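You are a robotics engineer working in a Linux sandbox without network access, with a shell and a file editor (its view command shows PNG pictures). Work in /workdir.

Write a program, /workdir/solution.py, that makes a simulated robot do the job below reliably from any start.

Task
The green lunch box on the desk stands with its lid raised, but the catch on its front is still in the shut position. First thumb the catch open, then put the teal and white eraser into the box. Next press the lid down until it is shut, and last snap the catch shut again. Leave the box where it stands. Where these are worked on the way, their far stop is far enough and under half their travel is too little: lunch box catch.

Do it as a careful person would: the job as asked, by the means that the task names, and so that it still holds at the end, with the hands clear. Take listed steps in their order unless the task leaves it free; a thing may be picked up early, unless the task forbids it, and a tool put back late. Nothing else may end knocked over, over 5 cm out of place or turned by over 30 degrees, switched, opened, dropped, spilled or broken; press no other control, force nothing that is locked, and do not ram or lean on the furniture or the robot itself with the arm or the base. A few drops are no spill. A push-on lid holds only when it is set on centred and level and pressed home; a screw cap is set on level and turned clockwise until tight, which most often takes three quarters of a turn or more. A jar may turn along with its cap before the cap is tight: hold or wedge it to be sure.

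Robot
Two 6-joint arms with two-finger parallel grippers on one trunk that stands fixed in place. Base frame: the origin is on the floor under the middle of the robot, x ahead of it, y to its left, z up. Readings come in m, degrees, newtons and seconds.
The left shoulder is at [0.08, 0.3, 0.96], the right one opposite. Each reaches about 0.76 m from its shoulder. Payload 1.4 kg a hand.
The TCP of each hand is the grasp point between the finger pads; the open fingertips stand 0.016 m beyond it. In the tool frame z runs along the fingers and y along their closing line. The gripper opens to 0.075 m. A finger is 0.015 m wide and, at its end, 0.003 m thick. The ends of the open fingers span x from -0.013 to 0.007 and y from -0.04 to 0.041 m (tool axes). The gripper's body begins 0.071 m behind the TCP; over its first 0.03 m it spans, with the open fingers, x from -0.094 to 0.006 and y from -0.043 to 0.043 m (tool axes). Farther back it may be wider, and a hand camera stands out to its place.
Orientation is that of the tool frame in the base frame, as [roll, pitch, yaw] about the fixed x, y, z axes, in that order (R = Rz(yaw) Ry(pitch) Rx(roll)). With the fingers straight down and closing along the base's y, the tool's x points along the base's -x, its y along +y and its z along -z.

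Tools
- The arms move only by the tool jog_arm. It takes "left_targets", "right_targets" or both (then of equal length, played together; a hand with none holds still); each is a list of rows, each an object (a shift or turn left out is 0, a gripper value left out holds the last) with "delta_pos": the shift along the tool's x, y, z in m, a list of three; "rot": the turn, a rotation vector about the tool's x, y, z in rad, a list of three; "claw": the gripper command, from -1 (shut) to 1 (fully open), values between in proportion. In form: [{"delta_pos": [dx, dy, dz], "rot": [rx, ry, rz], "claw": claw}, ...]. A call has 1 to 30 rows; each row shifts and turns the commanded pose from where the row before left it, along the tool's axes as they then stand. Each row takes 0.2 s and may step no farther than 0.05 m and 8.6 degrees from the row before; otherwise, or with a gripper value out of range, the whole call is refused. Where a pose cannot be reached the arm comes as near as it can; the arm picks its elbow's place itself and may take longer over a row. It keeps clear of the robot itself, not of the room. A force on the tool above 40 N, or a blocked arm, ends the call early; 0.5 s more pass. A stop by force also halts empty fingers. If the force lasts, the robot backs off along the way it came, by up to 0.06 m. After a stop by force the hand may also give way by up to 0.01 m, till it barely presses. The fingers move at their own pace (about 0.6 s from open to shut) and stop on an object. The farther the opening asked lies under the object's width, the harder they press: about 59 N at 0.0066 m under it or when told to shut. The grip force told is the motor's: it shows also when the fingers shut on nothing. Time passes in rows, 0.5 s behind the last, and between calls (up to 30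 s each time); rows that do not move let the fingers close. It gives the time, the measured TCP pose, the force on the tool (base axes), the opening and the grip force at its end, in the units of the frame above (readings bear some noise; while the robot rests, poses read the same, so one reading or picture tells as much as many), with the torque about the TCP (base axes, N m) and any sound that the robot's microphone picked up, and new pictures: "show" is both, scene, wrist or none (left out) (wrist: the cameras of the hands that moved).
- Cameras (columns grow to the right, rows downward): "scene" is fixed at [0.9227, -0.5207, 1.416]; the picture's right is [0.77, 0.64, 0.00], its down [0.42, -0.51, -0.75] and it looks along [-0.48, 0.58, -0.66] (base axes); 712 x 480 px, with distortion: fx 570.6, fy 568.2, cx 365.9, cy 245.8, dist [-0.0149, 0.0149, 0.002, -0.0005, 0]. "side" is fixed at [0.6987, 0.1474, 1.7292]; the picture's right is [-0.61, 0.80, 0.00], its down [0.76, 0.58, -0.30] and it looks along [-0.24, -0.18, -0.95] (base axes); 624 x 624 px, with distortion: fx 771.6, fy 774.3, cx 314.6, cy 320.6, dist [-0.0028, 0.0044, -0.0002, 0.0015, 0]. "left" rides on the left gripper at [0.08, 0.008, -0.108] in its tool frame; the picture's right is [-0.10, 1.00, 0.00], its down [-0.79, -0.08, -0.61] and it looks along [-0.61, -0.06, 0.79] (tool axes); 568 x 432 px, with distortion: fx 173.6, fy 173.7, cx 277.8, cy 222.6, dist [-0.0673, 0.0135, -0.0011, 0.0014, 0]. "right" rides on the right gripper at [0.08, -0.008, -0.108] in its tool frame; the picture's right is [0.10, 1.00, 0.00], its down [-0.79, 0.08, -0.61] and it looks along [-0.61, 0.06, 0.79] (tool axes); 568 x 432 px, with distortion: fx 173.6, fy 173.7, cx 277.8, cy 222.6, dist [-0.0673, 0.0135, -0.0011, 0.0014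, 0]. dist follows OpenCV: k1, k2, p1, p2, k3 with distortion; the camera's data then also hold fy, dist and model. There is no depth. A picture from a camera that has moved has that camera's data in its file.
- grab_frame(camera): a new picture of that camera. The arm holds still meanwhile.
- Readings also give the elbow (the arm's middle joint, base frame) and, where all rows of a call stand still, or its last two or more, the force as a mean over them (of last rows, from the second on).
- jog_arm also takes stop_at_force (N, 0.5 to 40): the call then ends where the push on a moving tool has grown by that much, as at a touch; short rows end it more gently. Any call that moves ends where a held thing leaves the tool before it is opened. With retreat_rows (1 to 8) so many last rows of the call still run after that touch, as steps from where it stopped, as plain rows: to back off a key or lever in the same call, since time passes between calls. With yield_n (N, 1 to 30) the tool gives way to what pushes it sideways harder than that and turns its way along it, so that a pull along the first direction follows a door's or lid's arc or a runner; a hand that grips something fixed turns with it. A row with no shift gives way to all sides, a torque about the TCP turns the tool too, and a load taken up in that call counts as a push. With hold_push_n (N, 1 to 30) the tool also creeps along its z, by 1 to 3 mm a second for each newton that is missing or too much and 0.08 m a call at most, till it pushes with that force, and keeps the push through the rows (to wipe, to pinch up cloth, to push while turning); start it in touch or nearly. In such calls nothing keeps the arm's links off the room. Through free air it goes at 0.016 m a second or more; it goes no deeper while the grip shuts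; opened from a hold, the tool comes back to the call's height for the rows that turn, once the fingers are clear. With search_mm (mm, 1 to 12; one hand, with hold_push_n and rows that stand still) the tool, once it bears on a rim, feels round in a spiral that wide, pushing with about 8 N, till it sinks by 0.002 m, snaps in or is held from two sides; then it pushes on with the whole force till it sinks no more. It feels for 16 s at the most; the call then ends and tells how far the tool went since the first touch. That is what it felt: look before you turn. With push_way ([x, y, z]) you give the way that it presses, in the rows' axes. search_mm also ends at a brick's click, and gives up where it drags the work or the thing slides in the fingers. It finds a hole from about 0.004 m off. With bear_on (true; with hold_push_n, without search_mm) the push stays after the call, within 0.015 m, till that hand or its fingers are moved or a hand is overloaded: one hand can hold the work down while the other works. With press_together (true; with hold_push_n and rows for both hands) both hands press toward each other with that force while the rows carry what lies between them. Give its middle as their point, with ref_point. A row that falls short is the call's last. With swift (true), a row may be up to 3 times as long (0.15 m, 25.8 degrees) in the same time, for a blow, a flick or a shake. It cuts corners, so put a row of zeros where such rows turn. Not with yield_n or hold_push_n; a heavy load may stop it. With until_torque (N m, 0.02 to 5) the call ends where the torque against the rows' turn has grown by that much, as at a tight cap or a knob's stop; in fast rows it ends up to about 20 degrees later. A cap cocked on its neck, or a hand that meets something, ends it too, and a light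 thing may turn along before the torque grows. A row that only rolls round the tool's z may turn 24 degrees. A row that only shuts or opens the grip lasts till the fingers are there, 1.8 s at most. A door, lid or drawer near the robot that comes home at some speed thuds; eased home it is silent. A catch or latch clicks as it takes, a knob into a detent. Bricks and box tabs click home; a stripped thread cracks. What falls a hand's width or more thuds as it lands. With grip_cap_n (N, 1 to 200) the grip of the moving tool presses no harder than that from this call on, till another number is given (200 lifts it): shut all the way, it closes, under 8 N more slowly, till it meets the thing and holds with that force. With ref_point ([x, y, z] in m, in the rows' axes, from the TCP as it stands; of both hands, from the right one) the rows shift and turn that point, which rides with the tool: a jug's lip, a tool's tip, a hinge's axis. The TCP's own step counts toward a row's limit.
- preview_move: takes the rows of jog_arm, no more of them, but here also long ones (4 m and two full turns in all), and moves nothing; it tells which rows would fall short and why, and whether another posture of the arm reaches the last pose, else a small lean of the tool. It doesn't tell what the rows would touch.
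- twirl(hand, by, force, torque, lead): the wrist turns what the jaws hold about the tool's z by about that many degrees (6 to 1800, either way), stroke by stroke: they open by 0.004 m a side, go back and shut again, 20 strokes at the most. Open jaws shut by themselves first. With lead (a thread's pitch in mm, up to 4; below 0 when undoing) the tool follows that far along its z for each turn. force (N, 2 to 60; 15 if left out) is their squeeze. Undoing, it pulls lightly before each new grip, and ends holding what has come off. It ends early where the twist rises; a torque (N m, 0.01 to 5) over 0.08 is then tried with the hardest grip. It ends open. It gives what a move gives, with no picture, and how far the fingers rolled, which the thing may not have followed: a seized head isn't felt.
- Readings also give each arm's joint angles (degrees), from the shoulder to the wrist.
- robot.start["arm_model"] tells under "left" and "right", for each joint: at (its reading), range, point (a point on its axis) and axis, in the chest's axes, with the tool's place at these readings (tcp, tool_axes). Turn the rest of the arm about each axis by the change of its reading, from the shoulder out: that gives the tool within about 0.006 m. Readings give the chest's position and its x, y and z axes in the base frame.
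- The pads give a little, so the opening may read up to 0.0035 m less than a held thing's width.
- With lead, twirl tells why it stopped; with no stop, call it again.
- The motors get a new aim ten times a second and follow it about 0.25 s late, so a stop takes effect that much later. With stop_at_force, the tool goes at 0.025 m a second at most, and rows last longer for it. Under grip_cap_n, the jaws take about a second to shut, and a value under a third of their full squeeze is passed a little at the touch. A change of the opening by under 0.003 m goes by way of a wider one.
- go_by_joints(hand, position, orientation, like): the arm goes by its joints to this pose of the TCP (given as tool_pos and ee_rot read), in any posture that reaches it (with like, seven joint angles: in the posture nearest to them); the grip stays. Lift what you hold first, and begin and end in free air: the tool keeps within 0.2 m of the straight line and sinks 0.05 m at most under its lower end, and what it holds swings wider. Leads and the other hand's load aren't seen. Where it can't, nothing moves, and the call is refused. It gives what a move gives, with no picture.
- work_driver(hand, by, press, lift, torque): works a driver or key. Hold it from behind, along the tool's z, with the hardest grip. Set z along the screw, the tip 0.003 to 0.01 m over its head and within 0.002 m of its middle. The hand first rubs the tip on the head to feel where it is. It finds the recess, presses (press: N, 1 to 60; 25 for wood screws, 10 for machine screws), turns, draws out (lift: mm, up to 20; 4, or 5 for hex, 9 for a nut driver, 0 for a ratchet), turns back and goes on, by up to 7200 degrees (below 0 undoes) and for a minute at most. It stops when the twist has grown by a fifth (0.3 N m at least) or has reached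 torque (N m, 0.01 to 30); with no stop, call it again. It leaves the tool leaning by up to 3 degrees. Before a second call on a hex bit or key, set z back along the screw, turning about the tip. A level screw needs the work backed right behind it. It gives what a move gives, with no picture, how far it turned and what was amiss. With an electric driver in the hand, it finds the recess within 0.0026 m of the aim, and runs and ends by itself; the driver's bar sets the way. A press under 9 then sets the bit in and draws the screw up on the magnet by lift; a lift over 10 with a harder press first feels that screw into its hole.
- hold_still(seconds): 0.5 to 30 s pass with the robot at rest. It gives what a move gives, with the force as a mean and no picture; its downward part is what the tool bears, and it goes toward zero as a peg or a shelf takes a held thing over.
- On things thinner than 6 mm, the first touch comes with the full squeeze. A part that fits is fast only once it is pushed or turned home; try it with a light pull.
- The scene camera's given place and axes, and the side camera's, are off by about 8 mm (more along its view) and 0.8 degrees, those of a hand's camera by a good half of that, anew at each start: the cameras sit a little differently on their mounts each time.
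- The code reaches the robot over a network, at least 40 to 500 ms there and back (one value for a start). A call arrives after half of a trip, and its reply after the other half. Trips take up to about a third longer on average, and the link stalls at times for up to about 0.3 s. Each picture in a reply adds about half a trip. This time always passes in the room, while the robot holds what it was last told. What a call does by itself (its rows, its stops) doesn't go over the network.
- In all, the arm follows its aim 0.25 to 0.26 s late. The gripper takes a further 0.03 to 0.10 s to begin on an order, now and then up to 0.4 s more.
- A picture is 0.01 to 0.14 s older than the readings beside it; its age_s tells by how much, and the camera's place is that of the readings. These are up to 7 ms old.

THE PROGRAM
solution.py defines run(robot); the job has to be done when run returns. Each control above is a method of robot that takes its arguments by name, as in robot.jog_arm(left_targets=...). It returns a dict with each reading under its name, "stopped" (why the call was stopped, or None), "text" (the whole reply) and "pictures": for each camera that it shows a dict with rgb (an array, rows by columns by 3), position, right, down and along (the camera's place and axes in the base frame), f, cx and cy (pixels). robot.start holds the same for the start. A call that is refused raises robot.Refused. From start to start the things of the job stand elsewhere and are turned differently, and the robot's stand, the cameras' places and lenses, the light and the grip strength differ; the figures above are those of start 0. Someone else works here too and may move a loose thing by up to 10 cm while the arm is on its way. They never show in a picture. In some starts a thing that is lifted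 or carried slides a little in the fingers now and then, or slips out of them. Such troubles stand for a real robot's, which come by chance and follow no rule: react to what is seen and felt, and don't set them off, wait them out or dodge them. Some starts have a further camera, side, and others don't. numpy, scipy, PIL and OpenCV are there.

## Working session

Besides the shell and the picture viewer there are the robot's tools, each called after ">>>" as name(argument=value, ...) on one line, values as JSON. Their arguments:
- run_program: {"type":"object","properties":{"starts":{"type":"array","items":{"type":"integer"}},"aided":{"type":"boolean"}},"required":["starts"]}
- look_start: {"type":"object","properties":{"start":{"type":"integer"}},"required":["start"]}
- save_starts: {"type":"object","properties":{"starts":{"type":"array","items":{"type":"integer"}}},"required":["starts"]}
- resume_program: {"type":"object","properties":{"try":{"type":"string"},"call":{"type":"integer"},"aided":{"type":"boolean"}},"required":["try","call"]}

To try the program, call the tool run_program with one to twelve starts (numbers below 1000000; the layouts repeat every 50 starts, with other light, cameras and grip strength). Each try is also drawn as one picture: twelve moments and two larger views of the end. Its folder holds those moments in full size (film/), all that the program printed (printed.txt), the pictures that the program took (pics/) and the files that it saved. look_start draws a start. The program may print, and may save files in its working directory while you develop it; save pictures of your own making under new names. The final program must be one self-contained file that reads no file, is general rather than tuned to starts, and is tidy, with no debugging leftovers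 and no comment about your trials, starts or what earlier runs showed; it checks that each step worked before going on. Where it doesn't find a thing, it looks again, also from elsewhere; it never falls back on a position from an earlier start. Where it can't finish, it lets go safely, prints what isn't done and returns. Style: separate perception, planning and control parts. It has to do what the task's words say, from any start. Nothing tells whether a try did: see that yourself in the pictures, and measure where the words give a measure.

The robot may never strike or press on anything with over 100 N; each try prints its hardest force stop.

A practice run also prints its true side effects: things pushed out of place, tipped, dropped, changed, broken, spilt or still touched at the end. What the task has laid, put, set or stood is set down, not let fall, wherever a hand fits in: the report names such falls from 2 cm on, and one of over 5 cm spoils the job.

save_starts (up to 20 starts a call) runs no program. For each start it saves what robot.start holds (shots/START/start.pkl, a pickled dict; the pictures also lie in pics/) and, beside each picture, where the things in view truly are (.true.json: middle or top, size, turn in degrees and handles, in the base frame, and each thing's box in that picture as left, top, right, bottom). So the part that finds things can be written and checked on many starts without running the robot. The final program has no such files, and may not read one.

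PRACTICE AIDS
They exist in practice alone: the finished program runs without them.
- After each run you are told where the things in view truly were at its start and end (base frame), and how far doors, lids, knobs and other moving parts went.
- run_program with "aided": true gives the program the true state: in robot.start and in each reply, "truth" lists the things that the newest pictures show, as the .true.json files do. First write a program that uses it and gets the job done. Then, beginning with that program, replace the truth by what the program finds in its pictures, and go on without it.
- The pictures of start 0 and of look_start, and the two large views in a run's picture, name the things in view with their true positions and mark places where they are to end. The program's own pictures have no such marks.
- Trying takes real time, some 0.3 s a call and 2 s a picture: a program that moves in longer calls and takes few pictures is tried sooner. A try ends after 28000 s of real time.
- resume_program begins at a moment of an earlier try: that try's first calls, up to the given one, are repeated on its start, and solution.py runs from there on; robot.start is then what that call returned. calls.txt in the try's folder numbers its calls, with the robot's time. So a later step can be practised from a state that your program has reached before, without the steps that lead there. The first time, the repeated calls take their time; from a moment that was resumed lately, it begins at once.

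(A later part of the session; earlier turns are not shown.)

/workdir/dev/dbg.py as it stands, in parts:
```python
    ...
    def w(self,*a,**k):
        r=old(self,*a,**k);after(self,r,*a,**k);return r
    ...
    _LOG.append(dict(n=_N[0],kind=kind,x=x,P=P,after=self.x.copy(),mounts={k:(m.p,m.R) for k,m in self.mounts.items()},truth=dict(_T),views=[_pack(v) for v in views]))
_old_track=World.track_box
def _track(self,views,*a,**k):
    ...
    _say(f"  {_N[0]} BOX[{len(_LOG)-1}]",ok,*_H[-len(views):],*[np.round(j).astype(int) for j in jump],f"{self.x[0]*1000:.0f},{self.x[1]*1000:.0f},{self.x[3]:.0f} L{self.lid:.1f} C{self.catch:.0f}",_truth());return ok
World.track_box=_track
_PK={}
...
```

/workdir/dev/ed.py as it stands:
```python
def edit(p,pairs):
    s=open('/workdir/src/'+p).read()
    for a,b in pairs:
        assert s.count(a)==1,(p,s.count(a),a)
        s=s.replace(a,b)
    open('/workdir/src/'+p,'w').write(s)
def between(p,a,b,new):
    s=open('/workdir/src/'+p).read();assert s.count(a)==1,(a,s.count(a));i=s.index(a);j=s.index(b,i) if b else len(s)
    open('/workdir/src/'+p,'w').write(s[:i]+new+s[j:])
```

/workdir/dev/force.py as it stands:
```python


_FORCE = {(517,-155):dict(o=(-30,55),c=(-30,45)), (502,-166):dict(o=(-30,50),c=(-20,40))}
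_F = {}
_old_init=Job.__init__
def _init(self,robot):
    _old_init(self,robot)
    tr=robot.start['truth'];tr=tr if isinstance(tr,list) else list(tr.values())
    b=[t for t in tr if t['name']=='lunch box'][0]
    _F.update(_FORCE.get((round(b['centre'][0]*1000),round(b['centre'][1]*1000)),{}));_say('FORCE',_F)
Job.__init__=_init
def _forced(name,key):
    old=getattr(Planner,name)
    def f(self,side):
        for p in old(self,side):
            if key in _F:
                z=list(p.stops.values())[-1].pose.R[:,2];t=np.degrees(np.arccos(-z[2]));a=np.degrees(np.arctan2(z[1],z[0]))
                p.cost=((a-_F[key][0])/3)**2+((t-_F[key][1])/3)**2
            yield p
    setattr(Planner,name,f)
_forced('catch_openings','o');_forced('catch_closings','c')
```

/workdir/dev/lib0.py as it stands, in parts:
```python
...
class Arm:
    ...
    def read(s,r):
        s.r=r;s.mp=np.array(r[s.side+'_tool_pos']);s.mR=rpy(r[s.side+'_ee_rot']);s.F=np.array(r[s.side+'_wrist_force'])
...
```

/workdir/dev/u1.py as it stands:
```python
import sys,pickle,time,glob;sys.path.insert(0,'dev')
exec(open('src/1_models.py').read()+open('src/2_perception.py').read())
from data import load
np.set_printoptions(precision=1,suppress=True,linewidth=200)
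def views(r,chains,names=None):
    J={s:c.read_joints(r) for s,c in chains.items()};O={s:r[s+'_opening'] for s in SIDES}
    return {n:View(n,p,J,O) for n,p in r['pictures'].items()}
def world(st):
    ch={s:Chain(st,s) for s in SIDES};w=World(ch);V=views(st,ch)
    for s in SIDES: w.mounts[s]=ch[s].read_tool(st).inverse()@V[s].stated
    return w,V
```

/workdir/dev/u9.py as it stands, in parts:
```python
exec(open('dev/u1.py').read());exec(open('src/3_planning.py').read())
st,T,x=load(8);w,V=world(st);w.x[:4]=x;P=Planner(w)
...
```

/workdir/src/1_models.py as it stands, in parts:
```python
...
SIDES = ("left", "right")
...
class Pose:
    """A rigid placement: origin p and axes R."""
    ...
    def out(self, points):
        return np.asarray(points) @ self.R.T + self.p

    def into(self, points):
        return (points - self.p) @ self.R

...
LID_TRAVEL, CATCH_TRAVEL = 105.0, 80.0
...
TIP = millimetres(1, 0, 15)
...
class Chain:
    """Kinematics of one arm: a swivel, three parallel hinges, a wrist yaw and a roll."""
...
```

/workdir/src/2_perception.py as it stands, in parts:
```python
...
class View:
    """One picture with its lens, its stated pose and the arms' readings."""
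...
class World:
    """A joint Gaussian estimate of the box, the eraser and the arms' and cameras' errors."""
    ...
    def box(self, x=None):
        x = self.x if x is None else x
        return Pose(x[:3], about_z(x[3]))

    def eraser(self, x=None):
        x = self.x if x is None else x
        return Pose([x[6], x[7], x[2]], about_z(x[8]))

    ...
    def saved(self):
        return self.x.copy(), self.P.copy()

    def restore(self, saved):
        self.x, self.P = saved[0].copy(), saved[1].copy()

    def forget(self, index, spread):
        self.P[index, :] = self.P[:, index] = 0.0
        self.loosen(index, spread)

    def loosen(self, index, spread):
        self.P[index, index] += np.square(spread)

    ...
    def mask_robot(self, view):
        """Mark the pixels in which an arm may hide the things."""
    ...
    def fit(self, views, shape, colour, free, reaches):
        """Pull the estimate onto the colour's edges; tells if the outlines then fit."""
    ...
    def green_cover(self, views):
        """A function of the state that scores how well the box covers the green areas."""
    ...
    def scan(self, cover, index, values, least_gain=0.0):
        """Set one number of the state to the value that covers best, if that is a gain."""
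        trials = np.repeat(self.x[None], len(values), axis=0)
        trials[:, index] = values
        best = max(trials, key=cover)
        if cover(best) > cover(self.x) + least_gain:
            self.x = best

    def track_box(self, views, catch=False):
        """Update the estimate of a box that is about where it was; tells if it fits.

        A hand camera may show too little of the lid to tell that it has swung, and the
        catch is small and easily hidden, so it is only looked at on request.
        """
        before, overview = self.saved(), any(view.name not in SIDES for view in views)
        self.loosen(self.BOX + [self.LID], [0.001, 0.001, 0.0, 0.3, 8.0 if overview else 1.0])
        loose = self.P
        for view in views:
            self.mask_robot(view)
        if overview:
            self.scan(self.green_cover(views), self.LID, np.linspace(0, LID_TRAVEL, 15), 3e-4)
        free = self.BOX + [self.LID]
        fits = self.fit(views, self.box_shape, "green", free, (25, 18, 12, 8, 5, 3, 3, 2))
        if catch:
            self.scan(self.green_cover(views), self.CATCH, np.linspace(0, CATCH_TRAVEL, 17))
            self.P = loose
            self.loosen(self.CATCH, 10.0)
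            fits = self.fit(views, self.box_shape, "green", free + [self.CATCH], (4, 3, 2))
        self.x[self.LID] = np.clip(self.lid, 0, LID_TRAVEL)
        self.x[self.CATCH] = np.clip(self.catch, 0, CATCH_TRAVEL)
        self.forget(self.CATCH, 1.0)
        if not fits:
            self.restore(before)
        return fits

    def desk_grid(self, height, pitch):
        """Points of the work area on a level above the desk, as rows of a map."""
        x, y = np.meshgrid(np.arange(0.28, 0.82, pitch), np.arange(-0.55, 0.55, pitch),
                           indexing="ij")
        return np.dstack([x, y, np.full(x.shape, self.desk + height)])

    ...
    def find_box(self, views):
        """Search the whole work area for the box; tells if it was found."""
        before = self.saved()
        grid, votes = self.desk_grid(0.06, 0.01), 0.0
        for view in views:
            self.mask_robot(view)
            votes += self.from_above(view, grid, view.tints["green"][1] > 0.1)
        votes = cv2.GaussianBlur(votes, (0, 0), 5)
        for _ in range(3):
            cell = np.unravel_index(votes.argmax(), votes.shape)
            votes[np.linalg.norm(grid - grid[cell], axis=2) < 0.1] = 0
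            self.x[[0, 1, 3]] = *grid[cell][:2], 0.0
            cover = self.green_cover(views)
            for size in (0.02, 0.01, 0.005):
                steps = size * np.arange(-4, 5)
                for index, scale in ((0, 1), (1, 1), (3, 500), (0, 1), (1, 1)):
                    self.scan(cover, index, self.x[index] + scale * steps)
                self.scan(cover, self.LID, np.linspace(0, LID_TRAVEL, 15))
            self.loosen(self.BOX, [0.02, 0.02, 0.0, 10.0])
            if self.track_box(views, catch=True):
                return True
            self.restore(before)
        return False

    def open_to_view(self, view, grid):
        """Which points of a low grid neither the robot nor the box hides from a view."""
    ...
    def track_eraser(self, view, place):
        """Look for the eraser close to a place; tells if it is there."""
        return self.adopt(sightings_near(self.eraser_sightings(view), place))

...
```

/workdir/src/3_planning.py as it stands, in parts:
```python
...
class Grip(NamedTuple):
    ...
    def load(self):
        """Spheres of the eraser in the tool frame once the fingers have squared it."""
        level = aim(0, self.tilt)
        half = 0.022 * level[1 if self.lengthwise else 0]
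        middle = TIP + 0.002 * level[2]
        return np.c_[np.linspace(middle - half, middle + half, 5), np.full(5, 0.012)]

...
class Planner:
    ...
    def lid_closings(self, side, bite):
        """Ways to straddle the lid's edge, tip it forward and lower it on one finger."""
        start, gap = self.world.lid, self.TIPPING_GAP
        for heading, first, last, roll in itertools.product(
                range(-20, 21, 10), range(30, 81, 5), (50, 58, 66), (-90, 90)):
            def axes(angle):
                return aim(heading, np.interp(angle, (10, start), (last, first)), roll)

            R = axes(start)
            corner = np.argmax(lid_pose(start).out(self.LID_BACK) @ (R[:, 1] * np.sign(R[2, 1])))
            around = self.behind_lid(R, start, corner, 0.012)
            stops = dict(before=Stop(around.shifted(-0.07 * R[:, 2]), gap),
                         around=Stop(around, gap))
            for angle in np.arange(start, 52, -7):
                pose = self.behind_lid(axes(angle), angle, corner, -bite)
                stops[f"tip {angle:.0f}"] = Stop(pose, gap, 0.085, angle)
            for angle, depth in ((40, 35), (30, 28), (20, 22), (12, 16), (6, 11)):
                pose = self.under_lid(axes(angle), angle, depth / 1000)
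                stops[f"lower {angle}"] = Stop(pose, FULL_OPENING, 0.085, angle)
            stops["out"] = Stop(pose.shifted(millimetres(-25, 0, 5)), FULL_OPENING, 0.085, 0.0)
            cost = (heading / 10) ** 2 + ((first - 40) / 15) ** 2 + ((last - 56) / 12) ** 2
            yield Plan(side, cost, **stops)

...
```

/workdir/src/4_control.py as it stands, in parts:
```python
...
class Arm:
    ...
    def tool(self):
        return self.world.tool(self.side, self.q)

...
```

```bash
cd /workdir; cat src/5_task.py
```

```text
# --------------------------------------------------------------------------------------
# The job
# --------------------------------------------------------------------------------------

class Job:
    """The four steps, each of which is checked and begun again if it did not work."""

    FLOOR_FORCE, LID_FORCE, GRIP_FORCE = 8, 12, 25
    ATTEMPTS = 6

    def __init__(self, robot):
        self.rig = Rig(robot)
        self.world, self.arms = self.rig.world, self.rig.arms
        self.planner = Planner(self.world)
        self.steps = [("open the catch", self.open_catch),
                      ("put the eraser into the box", self.stow_eraser),
                      ("press the lid shut", self.shut_lid),
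                      ("snap the catch shut", self.shut_catch)]
        self.attempt = 0
        self.grasp = None
        self.lid_pressed_for = None

    def do(self):
        self.rig.calibrate()
        self.find_box()
        while self.steps:
            name, step = self.steps[0]
            for self.attempt in range(self.ATTEMPTS):
                try:
                    if self.attempt:
                        self.withdraw()
                        self.find_box()
                    step()
                    break
                except Retry as trouble:
                    print(f"Could not yet {name}: {trouble}.")
            else:
                raise GiveUp("every attempt failed")
            self.steps.pop(0)

    def abandon(self):
        """Put a held eraser back where it was taken, and take the hands away."""
        self.withdraw()
        if self.carrier:
            arm, eraser = self.carrier, self.world.eraser()
            self.travel(arm, eraser @ self.grasp["above"])
            self.set_down(arm, self.grasp, eraser)
            self.park(arm)

    # Looking

    def all_views(self):
        return [self.rig.view(name) for name in self.rig.cameras + list(SIDES)]

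    def find_box(self):
        """Search for the box, if need be with the hands looking from higher up."""
        for posts in ((), (0.24, 25), (0.32, 12)):
            if posts:
                for arm in self.arms.values():
                    arm.fly([self.planner.rest(arm.side, *posts)])
            if self.world.find_box(self.all_views()):
                return
        raise GiveUp("the lunch box is not to be seen")

    def look(self, *arms, fixed=False, catch=False):
        """Check the box through the arms' cameras, and through the fixed ones if asked."""
        views = [self.rig.view(name)
                 for name in [arm.side for arm in arms] + fixed * self.rig.cameras]
        if not self.world.track_box(views, catch):
            raise Retry("the box is not where it was")
        return views

    def find_eraser(self):
        """Search for the eraser, if need be with a hand going round the box."""
        world = self.world
        if world.find_eraser(self.look(*self.arms.values(), fixed=True)):
            return
        for place in self.planner.SEARCH_PLACES:
            plan = self.planner.lookout(world.box().out(place))
            if plan:
                arm = self.take_turn(plan.side)
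                arm.set_opening(FULL_OPENING)
                self.travel(arm, plan["look"])
                if world.find_eraser(self.look(arm, fixed=True)):
                    return
        raise GiveUp("the eraser is not to be seen")

    def spot_eraser(self, arm, place):
        """Look for the eraser through a hand's camera, at a place first; tells if it is seen."""
        view = self.rig.view(arm.side)
        self.world.track_box([view])
        return self.world.track_eraser(view, place) or self.world.find_eraser([view])

    # Getting about

    @property
    def carrier(self):
        """The arm that has the eraser between its fingers, or None."""
        if self.grasp and self.arms[self.grasp.side].opening > 0.006:
            return self.arms[self.grasp.side]
        return None

    def state_of(self, arm):
        if arm is self.carrier:
            return Stop(opening=arm.opening, load=self.grasp.grip.load())
        return Stop(opening=max(arm.opening, (arm.claw + 1) / 2 * FULL_OPENING))

    def box_axis(self, index):
        return self.world.box().R[:, index]

    def other_arm_spheres(self, arm):
        other = self.arms[other_side(arm.side)]
        return self.planner.arm_spheres(other.side, other.q, self.state_of(other))

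    def route_to(self, arm, q):
        return self.planner.route(arm.side, arm.q, q, self.state_of(arm),
                                  self.other_arm_spheres(arm))

    def travel(self, arm, pose):
        arm.fly(self.route_to(arm, self.world.joints_for(arm.side, pose)))

    def park(self, arm):
        rest = self.planner.rest(arm.side)
        if np.abs(rest - arm.q).max() > 5:
            arm.fly(self.route_to(arm, rest))

    def take_turn(self, side):
        """Park the other arm, and give the one that is to work alone."""
        self.park(self.arms[other_side(side)])
        return self.arms[side]

    def approach(self, plan, name):
        """Take an arm to a stop that lies clear of the box, and put it right by sight."""
        arm, stop = self.arms[plan.side], plan.stops[name]
        if arm is not self.carrier and abs(arm.opening - stop.opening) > 0.003:
            arm.grip(stop.opening)
        standoff = self.planner.standoff(arm.side, stop, self.other_arm_spheres(arm))
        arm.fly(self.route_to(arm, standoff))
        self.look(arm, fixed=True)
        arm.settle(self.world.box() @ stop.pose, 0.003)
        return arm

    def withdraw(self):
        """Take both hands off the things and to their rests, a pressing one last."""
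        self.lid_pressed_for = None
        for arm in sorted(self.arms.values(), key=lambda arm: arm.pressing):
            state, other = self.state_of(arm), self.other_arm_spheres(arm)
            low = arm.tip[2] < self.world.desk + 0.05
            if low or self.planner.clearance(arm.side, arm.q, state) < 0.015:
                arm.ease()
                arm.move([self.planner.way_out(arm.side, arm.q, state, other)])
                self.world.box_touched()
        for arm in sorted(self.arms.values(), key=lambda arm: arm.tip[0]):
            self.park(arm)
            arm.reseat()

    def hold_down(self, plan, force):
        """Pin the box to the desk with one hand's fingertips."""
        arm = self.approach(plan, "above")
        arm.settle(self.world.box() @ plan["near"], 0.003)
        self.look(arm)
        press = self.world.box() @ plan["press"]
        arm.move([press], Arm.GENTLE)
        arm.press(press, -force * UP)
        arm.pressing = True
        self.world.box_touched()

    def let_up(self, plan):
        arm = self.arms[plan.side]
        arm.ease()
        arm.move([arm.tool.shifted(0.015 * UP), self.world.box() @ plan["above"]])
        self.world.box_touched()
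        self.park(arm)

    # The catch

    def open_catch(self):
        world = self.world
        hold, work = self.planner.best_pair(self.planner.floor_holds, self.planner.catch_openings)
        self.hold_down(hold, self.FLOOR_FORCE)
        arm = self.approach(work, "above")
        arm.settle(world.box() @ work["behind"].shifted(0.012 * UP), 0.003)
        self.look(arm)
        box = world.box()
        arm.settle(box @ work["behind"], step=Arm.GENTLE)
        hook = box @ work["hook"]
        pull = unit(hook.R[:, 0] - 0.5 * self.box_axis(0))
        arm.move([hook], Arm.GENTLE)
        for force in (2.5, 3.5, 4.5, 6.0, 7.5, 9.0):
            arm.press(hook, force * pull, Arm.GENTLE)
            drawn = (hook.out(TIP) - arm.tip) @ self.box_axis(0)
            on_rim = box.into(arm.tip)[2] < RIM + 0.0045
            if drawn > (0.006 if on_rim else 0.012):
                break
        else:
            raise Retry("the catch does not give")
        arm.move([box @ work["over"], box @ work["flat"]], Arm.GENTLE)
        arm.press(box @ work["flat"], -1.5 * UP, Arm.GENTLE)
        arm.move([box @ work["over"], box @ work["above"]])
        world.box_touched()
        self.look(arm, fixed=True, catch=True)
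        self.park(arm)
        self.let_up(hold)
        if world.catch < 0.8 * CATCH_TRAVEL:
            raise Retry(f"the catch stands at only {world.catch:.0f} degrees")

    def reach_under_catch(self, arm, work):
        """Slide the fingertips under the open catch without meeting its lip."""
        box = self.world.box()
        for dip in (0.0, 0.004, 0.007):
            low, under = (box @ work[name].shifted(-dip * UP) for name in ("low", "under"))
            arm.settle(low, 0.003, Arm.GENTLE)
            arm.learn(arm.move([low.toward(under, 0.4)], Arm.GENTLE))
            arm.move([under], Arm.GENTLE)
            short, _, high = box.into(arm.tip) - work["under"].out(TIP)
            if short > -0.005 and high < 0.008:
                return
        raise Retry("the fingers do not get under the catch")

    def shut_catch(self):
        world = self.world
        hold, work = self.lid_pressed_for or self.press_lid()
        arm = self.approach(work, "before")
        self.look(arm)
        self.reach_under_catch(arm, work)
        self.rig.sounds = ""
        box = world.box()
        home = box @ work["home"]
        arm.learn(arm.move([box @ work["rising"], box @ work["upright"]], 0.004))
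        arm.move([home], 0.004)
        for force in (2.0, 3.5, 5.0):
            beyond, _, high = (arm.tip - home.out(TIP)) @ box.R
            if "click" in self.rig.sounds or beyond > 0.005 or high < -0.01:
                break
            arm.press(home, force * self.box_axis(0), Arm.GENTLE)
        arm.ease()
        arm.move([home.shifted(-0.03 * self.box_axis(0))])
        world.box_touched()
        self.look(*self.arms.values(), fixed=True, catch=True)
        self.park(arm)
        self.let_up(hold)
        if world.catch > (20 if "click" in self.rig.sounds else 6):
            raise Retry(f"the catch still stands at {world.catch:.0f} degrees")
        self.look(*self.arms.values(), fixed=True)
        self.check_lid()

    # The eraser

    def stow_eraser(self):
        """Carry the eraser into the box, by way of the desk if the grasp has to change."""
        world, put_in_box = self.world, functools.cache(self.planner.put_in_box)
        if not self.carrier:
            self.grasp = None
            self.find_eraser()
        for _ in range(3):
            if not self.carrier:
                if world.in_box(world.eraser().p):
                    self.withdraw()
                    return
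                self.pick(put_in_box)
            grip = self.grasp.grip
            plan = put_in_box(grip) or self.planner.put_on_desk(grip, put_in_box)
            if not plan:
                raise GiveUp("the hand cannot take the eraser to the box")
            arm = self.approach(plan, "above")
            self.set_down(arm, plan, world.box())
            world.box_touched()
            if not self.spot_eraser(arm, world.box().out(plan["down"].out(TIP))):
                raise Retry("the eraser is not where it was put")
        raise Retry("the eraser is not in the box")

    def pick(self, put_in_box):
        for _ in range(4):
            grasp = self.planner.grasp(put_in_box)
            arm = self.take_turn(grasp.side)
            if self.close_in(arm, grasp):
                break
        else:
            raise Retry("the eraser keeps showing elsewhere")
        down = self.world.eraser() @ grasp["down"]
        self.lower(arm, down, 0.006)
        arm.grip(0.0, self.GRIP_FORCE)
        width = ERASER_LENGTH if grasp.grip.lengthwise else ERASER_WIDTH
        if not 0.008 < arm.opening < width + 0.006:
            arm.grip(grasp.stops["down"].opening)
            raise Retry("the fingers did not get the eraser squarely")
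        self.grasp = grasp
        arm.settle(down.shifted(self.planner.CARRY_HEIGHT * UP), 0.005)
        self.check_hold()

    def close_in(self, arm, grasp):
        """Bring the open hand just over the eraser; tells if the grasp still suits it."""
        world, planned = self.world, self.world.eraser()

        def suits(leeway):
            before = world.eraser()
            if not self.spot_eraser(arm, before.p):
                raise Retry("the eraser is not where it was")
            return (before.gap(world.eraser())[0] < leeway and planned.gap(world.eraser())[1] < 15
                    and self.planner.rate(grasp, world.eraser()))

        arm.set_opening(grasp.stops["above"].opening)
        self.travel(arm, (planned @ grasp["above"]).shifted(0.015 * UP))
        if not suits(0.035):
            return False
        arm.settle((world.eraser() @ grasp["down"]).shifted(0.03 * UP), 0.003)
        return suits(0.015)

    def lower(self, arm, pose, beyond):
        """Take the fingertips down until they, or what they hold, rest at a pose."""
        arm.settle(pose.shifted(0.02 * UP), 0.002)
        arm.move([pose.shifted(-beyond * UP)], Arm.GENTLE)

    def set_down(self, arm, plan, frame):
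        self.lower(arm, frame @ plan["down"], 0.002)
        self.check_hold()
        arm.grip(plan.stops["down"].opening)
        self.grasp = None
        arm.settle(frame @ plan["above"], 0.005)

    def check_hold(self):
        if not self.carrier:
            raise Retry("the eraser has slipped out")

    # The lid

    def shut_lid(self):
        self.look(*self.arms.values(), fixed=True)
        if self.world.lid > 12:
            self.lower_lid()
        self.lid_pressed_for = self.press_lid()

    def lower_lid(self):
        """Tip the lid forward with one finger and let it down on the other."""
        world, bite = self.world, 0.004 + 0.002 * self.attempt
        ways = itertools.chain(*(self.planner.lid_closings(side, bite) for side in SIDES))
        plan = next(iter(self.planner.best(ways, world.box())), None)
        if not plan:
            raise GiveUp("the lid is out of reach")

        def poses(kind):
            return [world.box() @ plan[name] for name in plan.stops if name.startswith(kind)]

        arm = self.approach(plan, "before")
        arm.settle(world.box() @ plan["around"], 0.002)
        self.look(arm)
        arm.move(poses("tip"), Arm.GENTLE)
        world.box_touched()
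        self.look(arm, fixed=True)
        if world.lid > 66:
            raise Retry("the lid did not come forward")
        arm.set_opening(FULL_OPENING)
        arm.move(poses("lower")[:-1], 0.007)
        self.look(arm, fixed=True)
        arm.move(poses("lower")[-1:], Arm.GENTLE)
        out = world.box() @ plan["out"]
        arm.move([out], 0.003)
        arm.move([out.shifted(0.04 * UP - 0.03 * self.box_axis(0))])
        self.look(arm, fixed=True)
        self.park(arm)
        if world.lid > 12:
            raise Retry(f"the lid still stands at {world.lid:.0f} degrees")

    def press_lid(self):
        """Press the lid home and keep it so; gives the plans to hold it and to shut the catch."""
        hold, work = self.planner.best_pair(self.planner.lid_holds, self.planner.catch_closings)
        self.hold_down(hold, self.LID_FORCE)
        self.look(self.arms[hold.side], fixed=True)
        self.check_lid()
        return hold, work

    def check_lid(self):
        if self.world.lid > 3.5:
            raise Retry(f"the lid still stands at {self.world.lid:.0f} degrees")


def run(robot):
    job = Job(robot)
    try:
        job.do()
    except (GiveUp, robot.Refused) as reason:
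        print(f"Not done: {', '.join(name for name, _ in job.steps)} ({reason}).")
        for _ in range(3):
            with contextlib.suppress(Retry, GiveUp, robot.Refused):
                job.abandon()
                break
    else:
        print("Done: the eraser is in the lunch box, and lid and catch are shut.")
```

```bash
cd /workdir; cat dev/tr.sh; ls runs | tail -20; grep -n "sl\.\|sl " runs/017_start24/trace.txt | head -40; grep -n "BOX" runs/017_start24/trace.txt | tail -22
```

```text
# usage: tr.sh rundir from to : compact trace
awk -v a=$2 -v b=$3 '{n=$1+0; if($1=="!")n=$2+0; if(n>0)c=n; if(c>=a&&c<=b)print}' /workdir/runs/$1/trace.txt | sed "s/\['//;s/', '/ /g;s/'\]//;s/  */ /g;s/\.approach/.ap/;s/\.travel/.tr/;s/hold_down/hd/;s/ tilt 0//;s/ op 0$//" | cut -c1-190
013_start11
013_start21
013_start24
013_start26
013_start27
014_start2
014_start28
014_start32
014_start5
014_start7
014_start8
015_start24
016_start24
017_start13
017_start2
017_start20
017_start24
017_start28
017_start3
018_start24
51:71 150s r sl.lower_lid.approach (56,1,220 a0 t50 r-90) F [0 0 1] op 49
53:75 152s r sl.lower_lid.approach (66,-1,205 a-1 t50 r-91) F [ 2  0 -1] op 49
54:76 153s r sl.lower_lid.approach (69,3,208 a0 t50 r-89) F [0 0 0] op 49
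55:77 154s r sl.lower_lid.approach (67,1,207 a0 t50 r-90) F [0 0 0] op 49
56:78 157s r sl.lower_lid (122,-1,167 a0 t51 r-90) F [ 1  0 -1] op 49
57:79 158s r sl.lower_lid (121,0,162 a-0 t50 r-90) F [0 0 0] op 49
59:82 167s r sl.lower_lid (-8,-1,147 a-1 t52 r-90) F [ 1  1 -2] op 50
61:86 173s r sl.lower_lid (-33,-3,89 a-1 t49 r-91) F [0 0 1] op 75
63:90 176s r sl.lower_lid (-41,-4,77 a-1 t49 r-92) F [ 3  1 -1] op 75
65:91 179s r sl.lower_lid (-62,-2,86 a-0 t50 r-91) F [-1  0  1] op 75
66:92 181s r sl.lower_lid (-90,1,129 a1 t50 r-90) F [-3  0  2] op 75
68:96 186s r sl.lower_lid.park (-94,-234,154 a14 t10 r-2) F [0 1 3] op 75
70:98 192s r sl.press_lid.hold_down.approach (-36,-34,140 a29 t19 r-44) F [1 0 0] op 0
72:102 195s r sl.press_lid.hold_down.approach (-23,-35,131 a28 t20 r-46) F [ 1  0 -2] op 0
73:103 197s r sl.press_lid.hold_down (-15,-30,91 a29 t20 r-45) F [ 1  0 -3] op 0
75:105 199s r sl.press_lid.hold_down (-16,-30,76 a29 t20 r-45) F [ 0  0 -1] op 0
76:106 201s r sl.press_lid.hold_down (-17,-31,74 a30 t19 r-44) F [  0   0 -10] op 0
9:  17 BOX[2] True le8 [-1 -1  1] 451,-146,-11 L74.6 C0 | 459,-146,-11 tilt 0 L75.0 C0.0
13:  24 BOX[3] True ri8 sc9 si8 [ 1 -5  0] 450,-147,-11 L75.5 C0 | 459,-146,-11 tilt 0 L75.4 C0.0
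16:  27 BOX[4] True ri8 [-1  1  0] 451,-147,-11 L74.5 C0 | 459,-146,-11 tilt 0 L75.5 C0.0
25:  38 BOX[5] True ri8 sc9 si6 [ 0  1 -1] 450,-146,-11 L104.7 C76 | 459,-146,-11 tilt 0 L105.0 C80.0
30:  46 BOX[6] True le8 ri7 sc9 si7 [0 2 1] [0 3 2] 450,-146,-11 L104.8 C76 | 459,-146,-11 tilt 0 L105.0 C80.0
33:  48 BOX[8] True le7 [0 1 2] 450,-146,-11 L104.9 C76 | 459,-146,-11 tilt 0 L105.0 C80.0
36:  50 BOX[10] True le8 [-1  0 -1] 451,-146,-11 L105.0 C76 | 459,-146,-11 tilt 0 L105.0 C80.0
42:  58 BOX[12] True le7 sc9 si7 [-1 -3 -1] 450,-147,-11 L104.7 C76 | 459,-146,-11 tilt 0 L105.0 C80.0
47:  64 BOX[13] True le7 [-1 -1 -2] 451,-146,-11 L104.6 C76 | 459,-146,-11 tilt 0 L105.0 C80.0
50:  69 BOX[15] True le8 ri7 sc9 si7 [1 5 1] [0 1 0] 450,-147,-11 L104.8 C76 | 459,-146,-11 tilt 0 L105.0 C80.0
52:  74 BOX[16] True ri7 sc9 si7 [ 1 -3 -1] 450,-146,-11 L104.9 C76 | 459,-146,-11 tilt 0 L105.0 C80.0
58:  80 BOX[17] True ri7 [0 1 0] 450,-147,-11 L105.0 C76 | 459,-146,-11 tilt 0 L105.0 C80.0
60:  85 BOX[18] True ri7 sc10 si10 [ 1 -1  1] 451,-147,-11 L53.3 C76 | 459,-146,-11 tilt 0 L52.7 C80.0
62:  89 BOX[19] True ri9 sc3 si8/49 [-13  -1  -1] 461,-148,-11 L6.3 C76 | 473,-148,-11 tilt 0 L5.9 C80.0
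67:  95 BOX[20] True ri10 sc8 si10/59 [-6 -2  0] 470,-148,-11 L0.7 C76 | 478,-148,-11 tilt 0 L-0.0 C80.0
71:  101 BOX[21] True ri10/55 sc8 si9/46 [-1  2 -1] 470,-148,-11 L0.5 C76 | 478,-148,-11 tilt 0 L-0.0 C80.0
74:  104 BOX[22] True ri9 [0 0 1] 470,-149,-11 L0.3 C76 | 478,-148,-11 tilt 0 L-0.0 C80.0
77:  109 BOX[23] True ri8 sc8 si9/41 [2 0 3] 470,-148,-11 L0.3 C76 | 478,-148,-11 tilt 0 L-0.0 C80.0
79:  114 BOX[24] True le9 sc8 si9/42 [-2 -1  1] 470,-148,-11 L0.5 C76 | 478,-148,-11 tilt 0 L-0.0 C80.0
84:  119 BOX[25] True le9 [-2 -1 -1] 471,-148,-11 L0.3 C76 | 478,-148,-11 tilt 0 L-0.0 C80.0
93:  130 BOX[26] True le9 ri9 sc9 si9/40 [2 2 0] [0 1 0] 470,-149,-11 L0.8 C2 | 478,-148,-11 tilt 0 L-0.0 C0.0
98:  138 BOX[27] True le8/33 ri10/57 sc9 si10 [-2  4 -2] [ 0  1 -1] 470,-149,-11 L0.7 C2 | 478,-148,-11 tilt 0 L-0.0 C0.0
```

```bash
cd /workdir; python3 - <<'E'
exec(open('dev/ed.py').read())
edit('3_planning.py',[("((40, 35), (30, 28), (20, 22), (12, 16), (6, 11))","((32, 20), (22, 17), (12, 14), (6, 11))")])
E
sh dev/tr.sh 017_start3 40 90
```

```text
 40 BOX[5] True ri8 sc6 si6 [0 1 0] 607,-98,0 L104.6 C79 | 609,-100,0 L105.0 C80.0
41 77s r oc.park (-275,-261,155 a3 t10 r-2) F [0 0 1]
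42 80s l oc.let_up (-25,43,7 a-50 t40 r-45) F [ 0 0 -1]
43 83s l oc.let_up (-35,56,92 a-49 t40 r-45) F [-2 2 3]
44 88s l oc.let_up.park (-273,458,156 a-3 t10 r2) F [0 0 0]
 48 BOX[6] True le8 ri6 sc7 si7 [2 0 4] [-1 1 2] 607,-98,0 L104.6 C79 | 609,-100,0 L105.0 C80.0
 48 ERASER[7] True le:0.50 ri:0.51 sc:0.48 si:0.35 sc8/23 at 653,101,102 ([0.655, 0.1, 0.766], 101.0, 0)
49 109s l se.pick.close_in.tr (53,195,86 a-62 t46 r2) F [-1 0 -1] op 53
 50 BOX[8] True le9 [-16 3 -24] 608,-99,0 L104.5 C79 | 609,-100,0 L105.0 C80.0
 50 ERASER[9] True le:0.53 le8/24 at 654,103,103 ([0.655, 0.1, 0.766], 101.0, 0)
51 114s l se.pick.close_in (47,200,31 a-63 t45 r-1) F [ 1 0 -1] op 53
52 115s l se.pick.close_in (46,199,28 a-63 t44 r-1) F [0 0 0] op 53
53 116s l se.pick.close_in (49,201,37 a-62 t45 r0) F [-1 0 1] op 53
54 118s l se.pick.close_in (50,197,36 a-62 t45 r1) F [ 0 0 -1] op 53
 55 BOX[10] False le2 [0 0 0] 608,-99,0 L104.4 C79 | 609,-100,0 L105.0 C80.0
 55 ERASER[11] True le:0.30 le4/28 at 632,130,105 ([0.655, 0.1, 0.766], 101.0, 0)
56 123s l se.pick.close_in.tr (29,226,85 a-66 t45 r1) F [0 0 0] op 48
 57 BOX[12] True le9 [11 -2 18] 606,-98,0 L104.8 C79 | 609,-100,0 L105.0 C80.0
 57 ERASER[13] True le:0.59 le7/19 at 650,105,102 ([0.655, 0.1, 0.766], 101.0, 0)
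58 128s l se.pick.close_in.tr (50,200,85 a-63 t46 r1) F [ 0 0 -1] op 53
 59 BOX[14] True le9 [ -7 2 -11] 608,-99,0 L104.7 C79 | 609,-100,0 L105.0 C80.0
 59 ERASER[15] True le:0.60 le8/24 at 654,103,103 ([0.655, 0.1, 0.766], 101.0, 0)
60 133s l se.pick.close_in (42,202,23 a-64 t44 r-2) F [0 0 0] op 53
61 135s l se.pick.close_in (49,199,40 a-62 t45 r0) F [0 0 0] op 53
62 136s l se.pick.close_in (48,199,33 a-62 t45 r0) F [0 0 0] op 53
 63 BOX[16] True le9 [ 8 -2 10] 606,-99,1 L104.3 C79 | 609,-100,0 L105.0 C80.0
 63 ERASER[17] True le:0.46 le9/21 at 648,107,102 ([0.655, 0.1, 0.766], 101.0, 0)
64 141s l se.pick.lower (43,202,21 a-64 t45 r-1) F [0 0 2] op 53
65 142s l se.pick.lower (45,204,24 a-64 t45 r-0) F [0 0 1] op 53
66 145s l se.pick.lower (48,202,6 a-63 t46 r1) F [ 0 -1 -1] op 53
68 151s l se.pick (45,204,65 a-64 t45 r-0) F [-1 1 1] op 21
69 154s l se.ap (-14,39,76 a-19 t44 r0) F [0 0 1] op 21
 72 BOX[18] True le7 sc7 si6 [ 0 -1 -2] 607,-99,0 L104.7 C79 | 609,-100,0 L105.0 C80.0
73 157s l se.ap (2,39,74 a-18 t45 r0) F [ 2 -1 -3] op 21
74 158s l se.ap (-2,40,65 a-19 t44 r0) F [0 0 0] op 21
75 159s l se.ap (-1,42,65 a-18 t45 r0) F [-1 0 2] op 21
76 160s l se.ap (0,40,71 a-19 t45 r-0) F [-1 1 2] op 21
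77 163s l se.set_down.lower (-0,40,29 a-19 t45 r-0) F [ 2 -1 -2] op 21
78 164s l se.set_down.lower (-1,40,26 a-19 t45 r0) F [ 2 0 -2] op 21
79 166s l se.set_down.lower (1,38,10 a-19 t45 r-0) F [ 3 -1 -3] op 21
81 171s l se.set_down (1,41,68 a-18 t45 r0) F [-3 1 3] op 38
 82 BOX[19] True le7 [ 0 -1 1] 608,-98,0 L104.6 C79 | 609,-100,0 L105.0 C80.0
 82 ERASER[20] True le:0.61 le9/18 at 622,-63,161 ([0.614, -0.062, 0.77], 161.0, 0)
83 179s l se.withdraw.park (-277,458,158 a-4 t10 r2) F [ 0 0 -1] op 38
 87 BOX[21] True le7 ri6 sc7 si7 [1 0 3] [0 1 0] 608,-99,0 L104.7 C79 | 609,-100,0 L105.0 C80.0
89 189s r sl.lower_lid.ap (53,-1,218 a-0 t50 r90) F [ 1 0 -1] op 50
```

```bash
cd /workdir; cat dev/ov.py; python3 - <<'E'
import pickle,numpy as np
np.set_printoptions(precision=2,suppress=True,linewidth=200)
L=pickle.load(open('runs/017_start3/log.pkl','rb'))
for i in range(6,20):
    l=L['log'][i]
    v=l['views'][0]
    print(i,l['n'],l['kind'],v['joints']['left'].round(1),'| err',l['after'][9:15],l['after'][15:18]*1000)
E
cat runs/017_start3/calls.txt | sed -n 48,66p | cut -c1-220
```

```text
exec(open('dev/u1.py').read())
f=sys.argv[1];L=pickle.load(open(f'runs/{f}/log.pkl','rb'));tiles=[]
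for i in map(int,sys.argv[2:]):
    e=L['log'][i];w=World({s:Chain(L['start'],s) for s in SIDES});w.mounts={k:Pose(*m) for k,m in e['mounts'].items()};w.x=e['after']
    for v in e['views']:
        V=View(v['name'],v['picture'],v['joints'],v['openings']);w.mask_robot(V);im=V.rgb.copy();im[~V.free]=im[~V.free]*.6+(60,0,0)
        cam=w.camera(V);solids=w.box_shape(w.x) if e['kind']=='box' else w.sleeve_shape(w.x,cam.p);o=Outline(V,cam,solids)
        im=cv2.resize(im,None,fx=1,fy=1)
        for p in V.project(cam,o.points(solids)): cv2.circle(im,(int(round(p[0])),int(round(p[1]))),1,(255,0,255),-1)
        im=cv2.resize(im,(640,480));cv2.putText(im,f"{i} {v['name']}",(5,20),0,.6,(255,255,0),2);tiles.append(im)
if len(tiles)%2: tiles.append(tiles[0]*0)
cv2.imwrite('dev/m1.png',np.vstack([np.hstack(tiles[i:i+2]) for i in range(0,len(tiles),2)])[...,::-1])
6 48 box [-11.   -0.6 114.6  51.9  88.3 -14.3] | err [-1.07  0.77 -0.45  3.24 -1.12 -1.99] [ 7.15 -2.45  2.32]
7 48 eraser [-11.   -0.6 114.6  51.9  88.3 -14.3] | err [-1.08  0.75 -0.47  3.28 -1.12 -1.99] [ 7.17 -2.44  2.47]
8 50 box [ 12.9  66.7  35.8  40.6  57.6 -39.9] | err [-1.    2.06  1.39  3.54 -1.25 -1.6 ] [ 3.71 -0.51  3.91]
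9 50 eraser [ 12.9  66.7  35.8  40.6  57.6 -39.9] | err [-1.    1.92  1.26  3.79 -1.21 -1.64] [ 3.71 -0.63  5.05]
10 55 box [ 12.8  68.2  39.9  31.9  58.1 -39.2] | err [-1.    1.92  1.26  3.79 -1.21 -1.64] [ 3.71 -0.63  5.05]
11 55 eraser [ 12.8  68.2  39.9  31.9  58.1 -39.2] | err [-1.    1.92  1.26  3.79 -1.21 -1.64] [ 3.71 -0.63  5.05]
12 57 box [  9.9  59.2  45.7  39.3  54.5 -46.4] | err [-1.06  1.62 -0.36  3.19 -1.39 -1.45] [ 3.48 -0.89  8.64]
13 57 eraser [  9.9  59.2  45.7  39.3  54.5 -46.4] | err [-1.06  1.6  -0.38  3.23 -1.39 -1.45] [ 3.47 -0.91  8.83]
14 59 box [ 12.5  66.3  35.7  41.   57.6 -40.3] | err [-1.04  2.9  -0.68  3.43 -1.41 -1.57] [ 1.92 -0.52 10.24]
15 59 eraser [ 12.5  66.3  35.7  41.   57.6 -40.3] | err [-1.04  2.86 -0.72  3.51 -1.4  -1.57] [ 1.89 -0.57 10.59]
16 63 box [ 12.7  68.9  40.3  32.8  58.3 -39.3] | err [-1.    2.13 -1.36  3.59 -1.3  -1.37] [ 2.72 -0.11  9.76]
17 63 eraser [ 12.7  68.9  40.3  32.8  58.3 -39.3] | err [-0.99  2.11 -1.39  3.62 -1.31 -1.37] [ 2.82 -0.24  9.91]
18 72 box [ 37.9  58.6  54.1  20.  104.4  14.9] | err [-0.86  2.27 -1.53  3.6  -0.7  -2.13] [ 3.55 -2.01  8.76]
19 82 box [ 36.6  61.8  50.   20.  103.2  14.7] | err [-0.85  2.22 -1.57  3.57 -0.64 -2.17] [ 3.44 -2.11  8.77]
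48 88.8 s grab_frame
49 108.9 s jog_arm
50 109.1 s grab_frame
51 113.6 s jog_arm
52 114.9 s jog_arm
53 116.1 s jog_arm
54 117.5 s jog_arm
55 117.7 s grab_frame
56 122.8 s jog_arm
57 122.9 s grab_frame
58 128.0 s jog_arm
59 128.2 s grab_frame
60 133.3 s jog_arm
61 134.8 s jog_arm
62 136.1 s jog_arm
63 136.3 s grab_frame
64 140.8 s jog_arm
65 141.9 s jog_arm
66 144.6 s jog_arm
```

```bash
cd /workdir; python3 - <<'E'
import pickle,numpy as np
np.set_printoptions(precision=2,suppress=True,linewidth=200)
L=pickle.load(open('runs/017_start3/log.pkl','rb'))
for j in L['joints']:
    if 44<=j[0]<=70: print(j[0],j[1],'cmd',j[3],'q',j[4],'head',j[5])
for i in (8,10,12,14,16):
    l=L['log'][i];print(l['n'],l['views'][0]['joints']['left'])
E
python3 dev/ov.py 017_start3 8 10 12 14 16 18
```

```text
44 left cmd [-11.52  -0.81 114.64  52.31  88.2  -15.06] q [-11.01  -0.59 114.59  51.88  88.3  -14.25] head [-1. -1.  1.  1.  1. -1.]
49 left cmd [ 13.    68.11  34.6   42.03  57.15 -40.36] q [ 12.92  66.72  35.81  40.62  57.63 -39.86] head [ 1.  1. -1. -1. -1. -1.]
51 left cmd [ 12.33  69.56  39.74  32.86  58.09 -38.99] q [ 12.59  69.06  39.05  33.17  57.78 -39.17] head [-1.  1.  1. -1.  1.  1.]
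52 left cmd [ 12.9   67.79  40.24  32.34  58.34 -39.35] q [ 12.84  68.93  39.96  32.43  58.22 -39.14] head [ 1. -1.  1. -1.  1. -0.]
53 left cmd [ 12.38  67.33  38.81  33.01  57.71 -39.4 ] q [ 12.56  68.21  39.54  32.85  58.1  -39.15] head [-1. -1. -1.  1. -1. -0.]
54 left cmd [ 12.8   68.91  39.37  32.46  57.88 -39.44] q [ 12.85  68.24  39.88  31.94  58.13 -39.15] head [ 1.  1.  0. -1. -0. -0.]
56 left cmd [  9.75  58.49  46.6   39.64  54.21 -46.91] q [  9.89  59.2   45.74  39.31  54.5  -46.36] head [-1. -1.  1.  1. -1. -1.]
58 left cmd [ 12.59  66.98  35.67  41.51  57.82 -40.25] q [ 12.5   66.34  35.66  40.97  57.59 -40.25] head [ 1.  1. -1.  1.  1.  1.]
60 left cmd [ 12.81  69.5   40.75  33.24  58.43 -39.15] q [ 12.63  69.26  41.33  33.01  58.21 -39.39] head [ 1.  1.  1. -1.  1.  1.]
61 left cmd [ 12.9   67.92  39.34  33.59  58.2  -39.03] q [ 12.74  68.52  39.65  33.43  58.25 -39.24] head [ 1. -1. -1.  1.  0.  1.]
62 left cmd [ 12.76  69.2   39.93  33.2   58.18 -39.39] q [ 12.72  68.86  40.31  32.75  58.26 -39.3 ] head [-0.  1.  1. -1. -0. -0.]
64 left cmd [ 12.19  67.27  45.7   30.67  56.98 -41.5 ] q [ 12.46  68.34  45.58  30.72  57.55 -40.7 ] head [-1. -1.  1. -1. -1. -1.]
65 left cmd [ 12.01  66.8   46.12  30.29  56.71 -41.81] q [ 12.26  68.21  45.44  30.91  57.24 -41.4 ] head [-1. -1.  1. -1. -1. -1.]
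66 left cmd [ 12.2   70.28  47.96  26.07  57.06 -40.98] q [ 12.34  69.38  47.71  26.06  57.32 -40.99] head [ 0.  1.  1. -1.  0.  1.]
68 left cmd [ 12.2   64.07  41.    37.74  57.37 -41.5 ] q [ 12.23  65.25  41.98  36.94  57.34 -40.99] head [ 0. -1. -1.  1.  1. -1.]
69 left cmd [ 37.94  57.16  54.87  19.34 104.6   15.05] q [ 37.94  58.61  54.15  20.04 104.36  14.85] head [ 1. -1.  1. -1.  1.  1.]
50 [ 12.92  66.72  35.81  40.62  57.63 -39.86]
55 [ 12.85  68.24  39.88  31.94  58.13 -39.15]
57 [  9.89  59.2   45.74  39.31  54.5  -46.36]
59 [ 12.5   66.34  35.66  40.97  57.59 -40.25]
63 [ 12.72  68.86  40.31  32.75  58.26 -39.3 ]
```

View /workdir/dev/m1.png

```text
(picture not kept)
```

```bash
cd /workdir; grep -n "32, 20" src/3_planning.py; python3 - <<'E'
exec(open('dev/ed.py').read())
between('2_perception.py','    def track_box(self, views, catch=False):','    def desk_grid','''    def fit_box(self, views, catch):
        """Pull the box, its lid and, on request, its catch onto the views; tells if they fit.

        A hand camera may show too little of the lid to tell that it has swung, and the
        catch is small and easily hidden.
        """
        overview = any(view.name not in SIDES for view in views)
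        self.loosen(self.BOX + [self.LID], [0.001, 0.001, 0.0, 0.3, 8.0 if overview else 1.0])
        loose = self.P
        for view in views:
            self.mask_robot(view)
        if overview:
            self.scan(self.green_cover(views), self.LID, np.linspace(0, LID_TRAVEL, 15), 3e-4)
        free = self.BOX + [self.LID]
        fits = self.fit(views, self.box_shape, "green", free, (25, 18, 12, 8, 5, 3, 3, 2))
        if catch:
            self.scan(self.green_cover(views), self.CATCH, np.linspace(0, CATCH_TRAVEL, 17))
            self.P = loose
            self.loosen(self.CATCH, 10.0)
            fits = self.fit(views, self.box_shape, "green", free + [self.CATCH], (4, 3, 2))
        self.x[self.LID] = np.clip(self.lid, 0, LID_TRAVEL)
        self.x[self.CATCH] = np.clip(self.catch, 0, CATCH_TRAVEL)
        self.forget(self.CATCH, 1.0)
        return fits

    def track_box(self, views, catch=False):
        """Update the estimate of a box that is about where it was; tells if it fits.

        If it does not fit at once, the joints of the arms that look may have some play.
        """
        before = self.saved()
        for play in (0.0, 1.5):
            for side in {view.name for view in views}.intersection(SIDES):
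                self.loosen(self.ERRORS[side][:6], np.full(6, play))
            if self.fit_box(views, catch):
                return True
            self.restore(before)
        return False

''')
edit('2_perception.py',[("            if self.track_box(views, catch=True):\n                return True\n            self.restore(before)\n        return False\n\n    def open_to_view","            if self.fit_box(views, catch=True):\n                return True\n            self.restore(before)\n        return False\n\n    def open_to_view")])
E
cat dev/u1.py
```

```text
264:            for angle, depth in ((32, 20), (22, 17), (12, 14), (6, 11)):
import sys,pickle,time,glob;sys.path.insert(0,'dev')
exec(open('src/1_models.py').read()+open('src/2_perception.py').read())
from data import load
np.set_printoptions(precision=1,suppress=True,linewidth=200)
def views(r,chains,names=None):
    J={s:c.read_joints(r) for s,c in chains.items()};O={s:r[s+'_opening'] for s in SIDES}
    return {n:View(n,p,J,O) for n,p in r['pictures'].items()}
def world(st):
    ch={s:Chain(st,s) for s in SIDES};w=World(ch);V=views(st,ch)
    for s in SIDES: w.mounts[s]=ch[s].read_tool(st).inverse()@V[s].stated
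    return w,V
```

```bash
cd /workdir; sed -i 's/_old_track=World.track_box/_old_track=World.fit_box/; s/^World.track_box=_track/World.fit_box=_track/' dev/dbg.py; grep -n "track_box" dev/mock.py dev/fault.py dev/force.py; cat > dev/u23.py <<'E'
exec(open('dev/u1.py').read())
L=pickle.load(open('runs/017_start3/log.pkl','rb'))
e=L['log'][10];w=World({s:Chain(L['start'],s) for s in SIDES});w.mounts={k:Pose(*m) for k,m in e['mounts'].items()};w.x=e['x'].copy();w.P=e['P'].copy()
V=[View(v['name'],v['picture'],v['joints'],v['openings']) for v in e['views']]
t0=w.box().into(w.tool('left',V[0].joints['left']).out(TIP))
print(w.track_box(V),w.x[9:15],(w.box().into(w.tool('left',V[0].joints['left']).out(TIP))-t0)*1000)
print(w.track_eraser(V[0],w.eraser().p),w.x[6:8]*1000,w.x[8])
E
python3 dev/u23.py
```

```text
True [-1.1  1.1  0.   2.9 -1.1 -1.2] [11.6 -1.3 18. ]
True [651.8 104.4] 102.2357586386959
```

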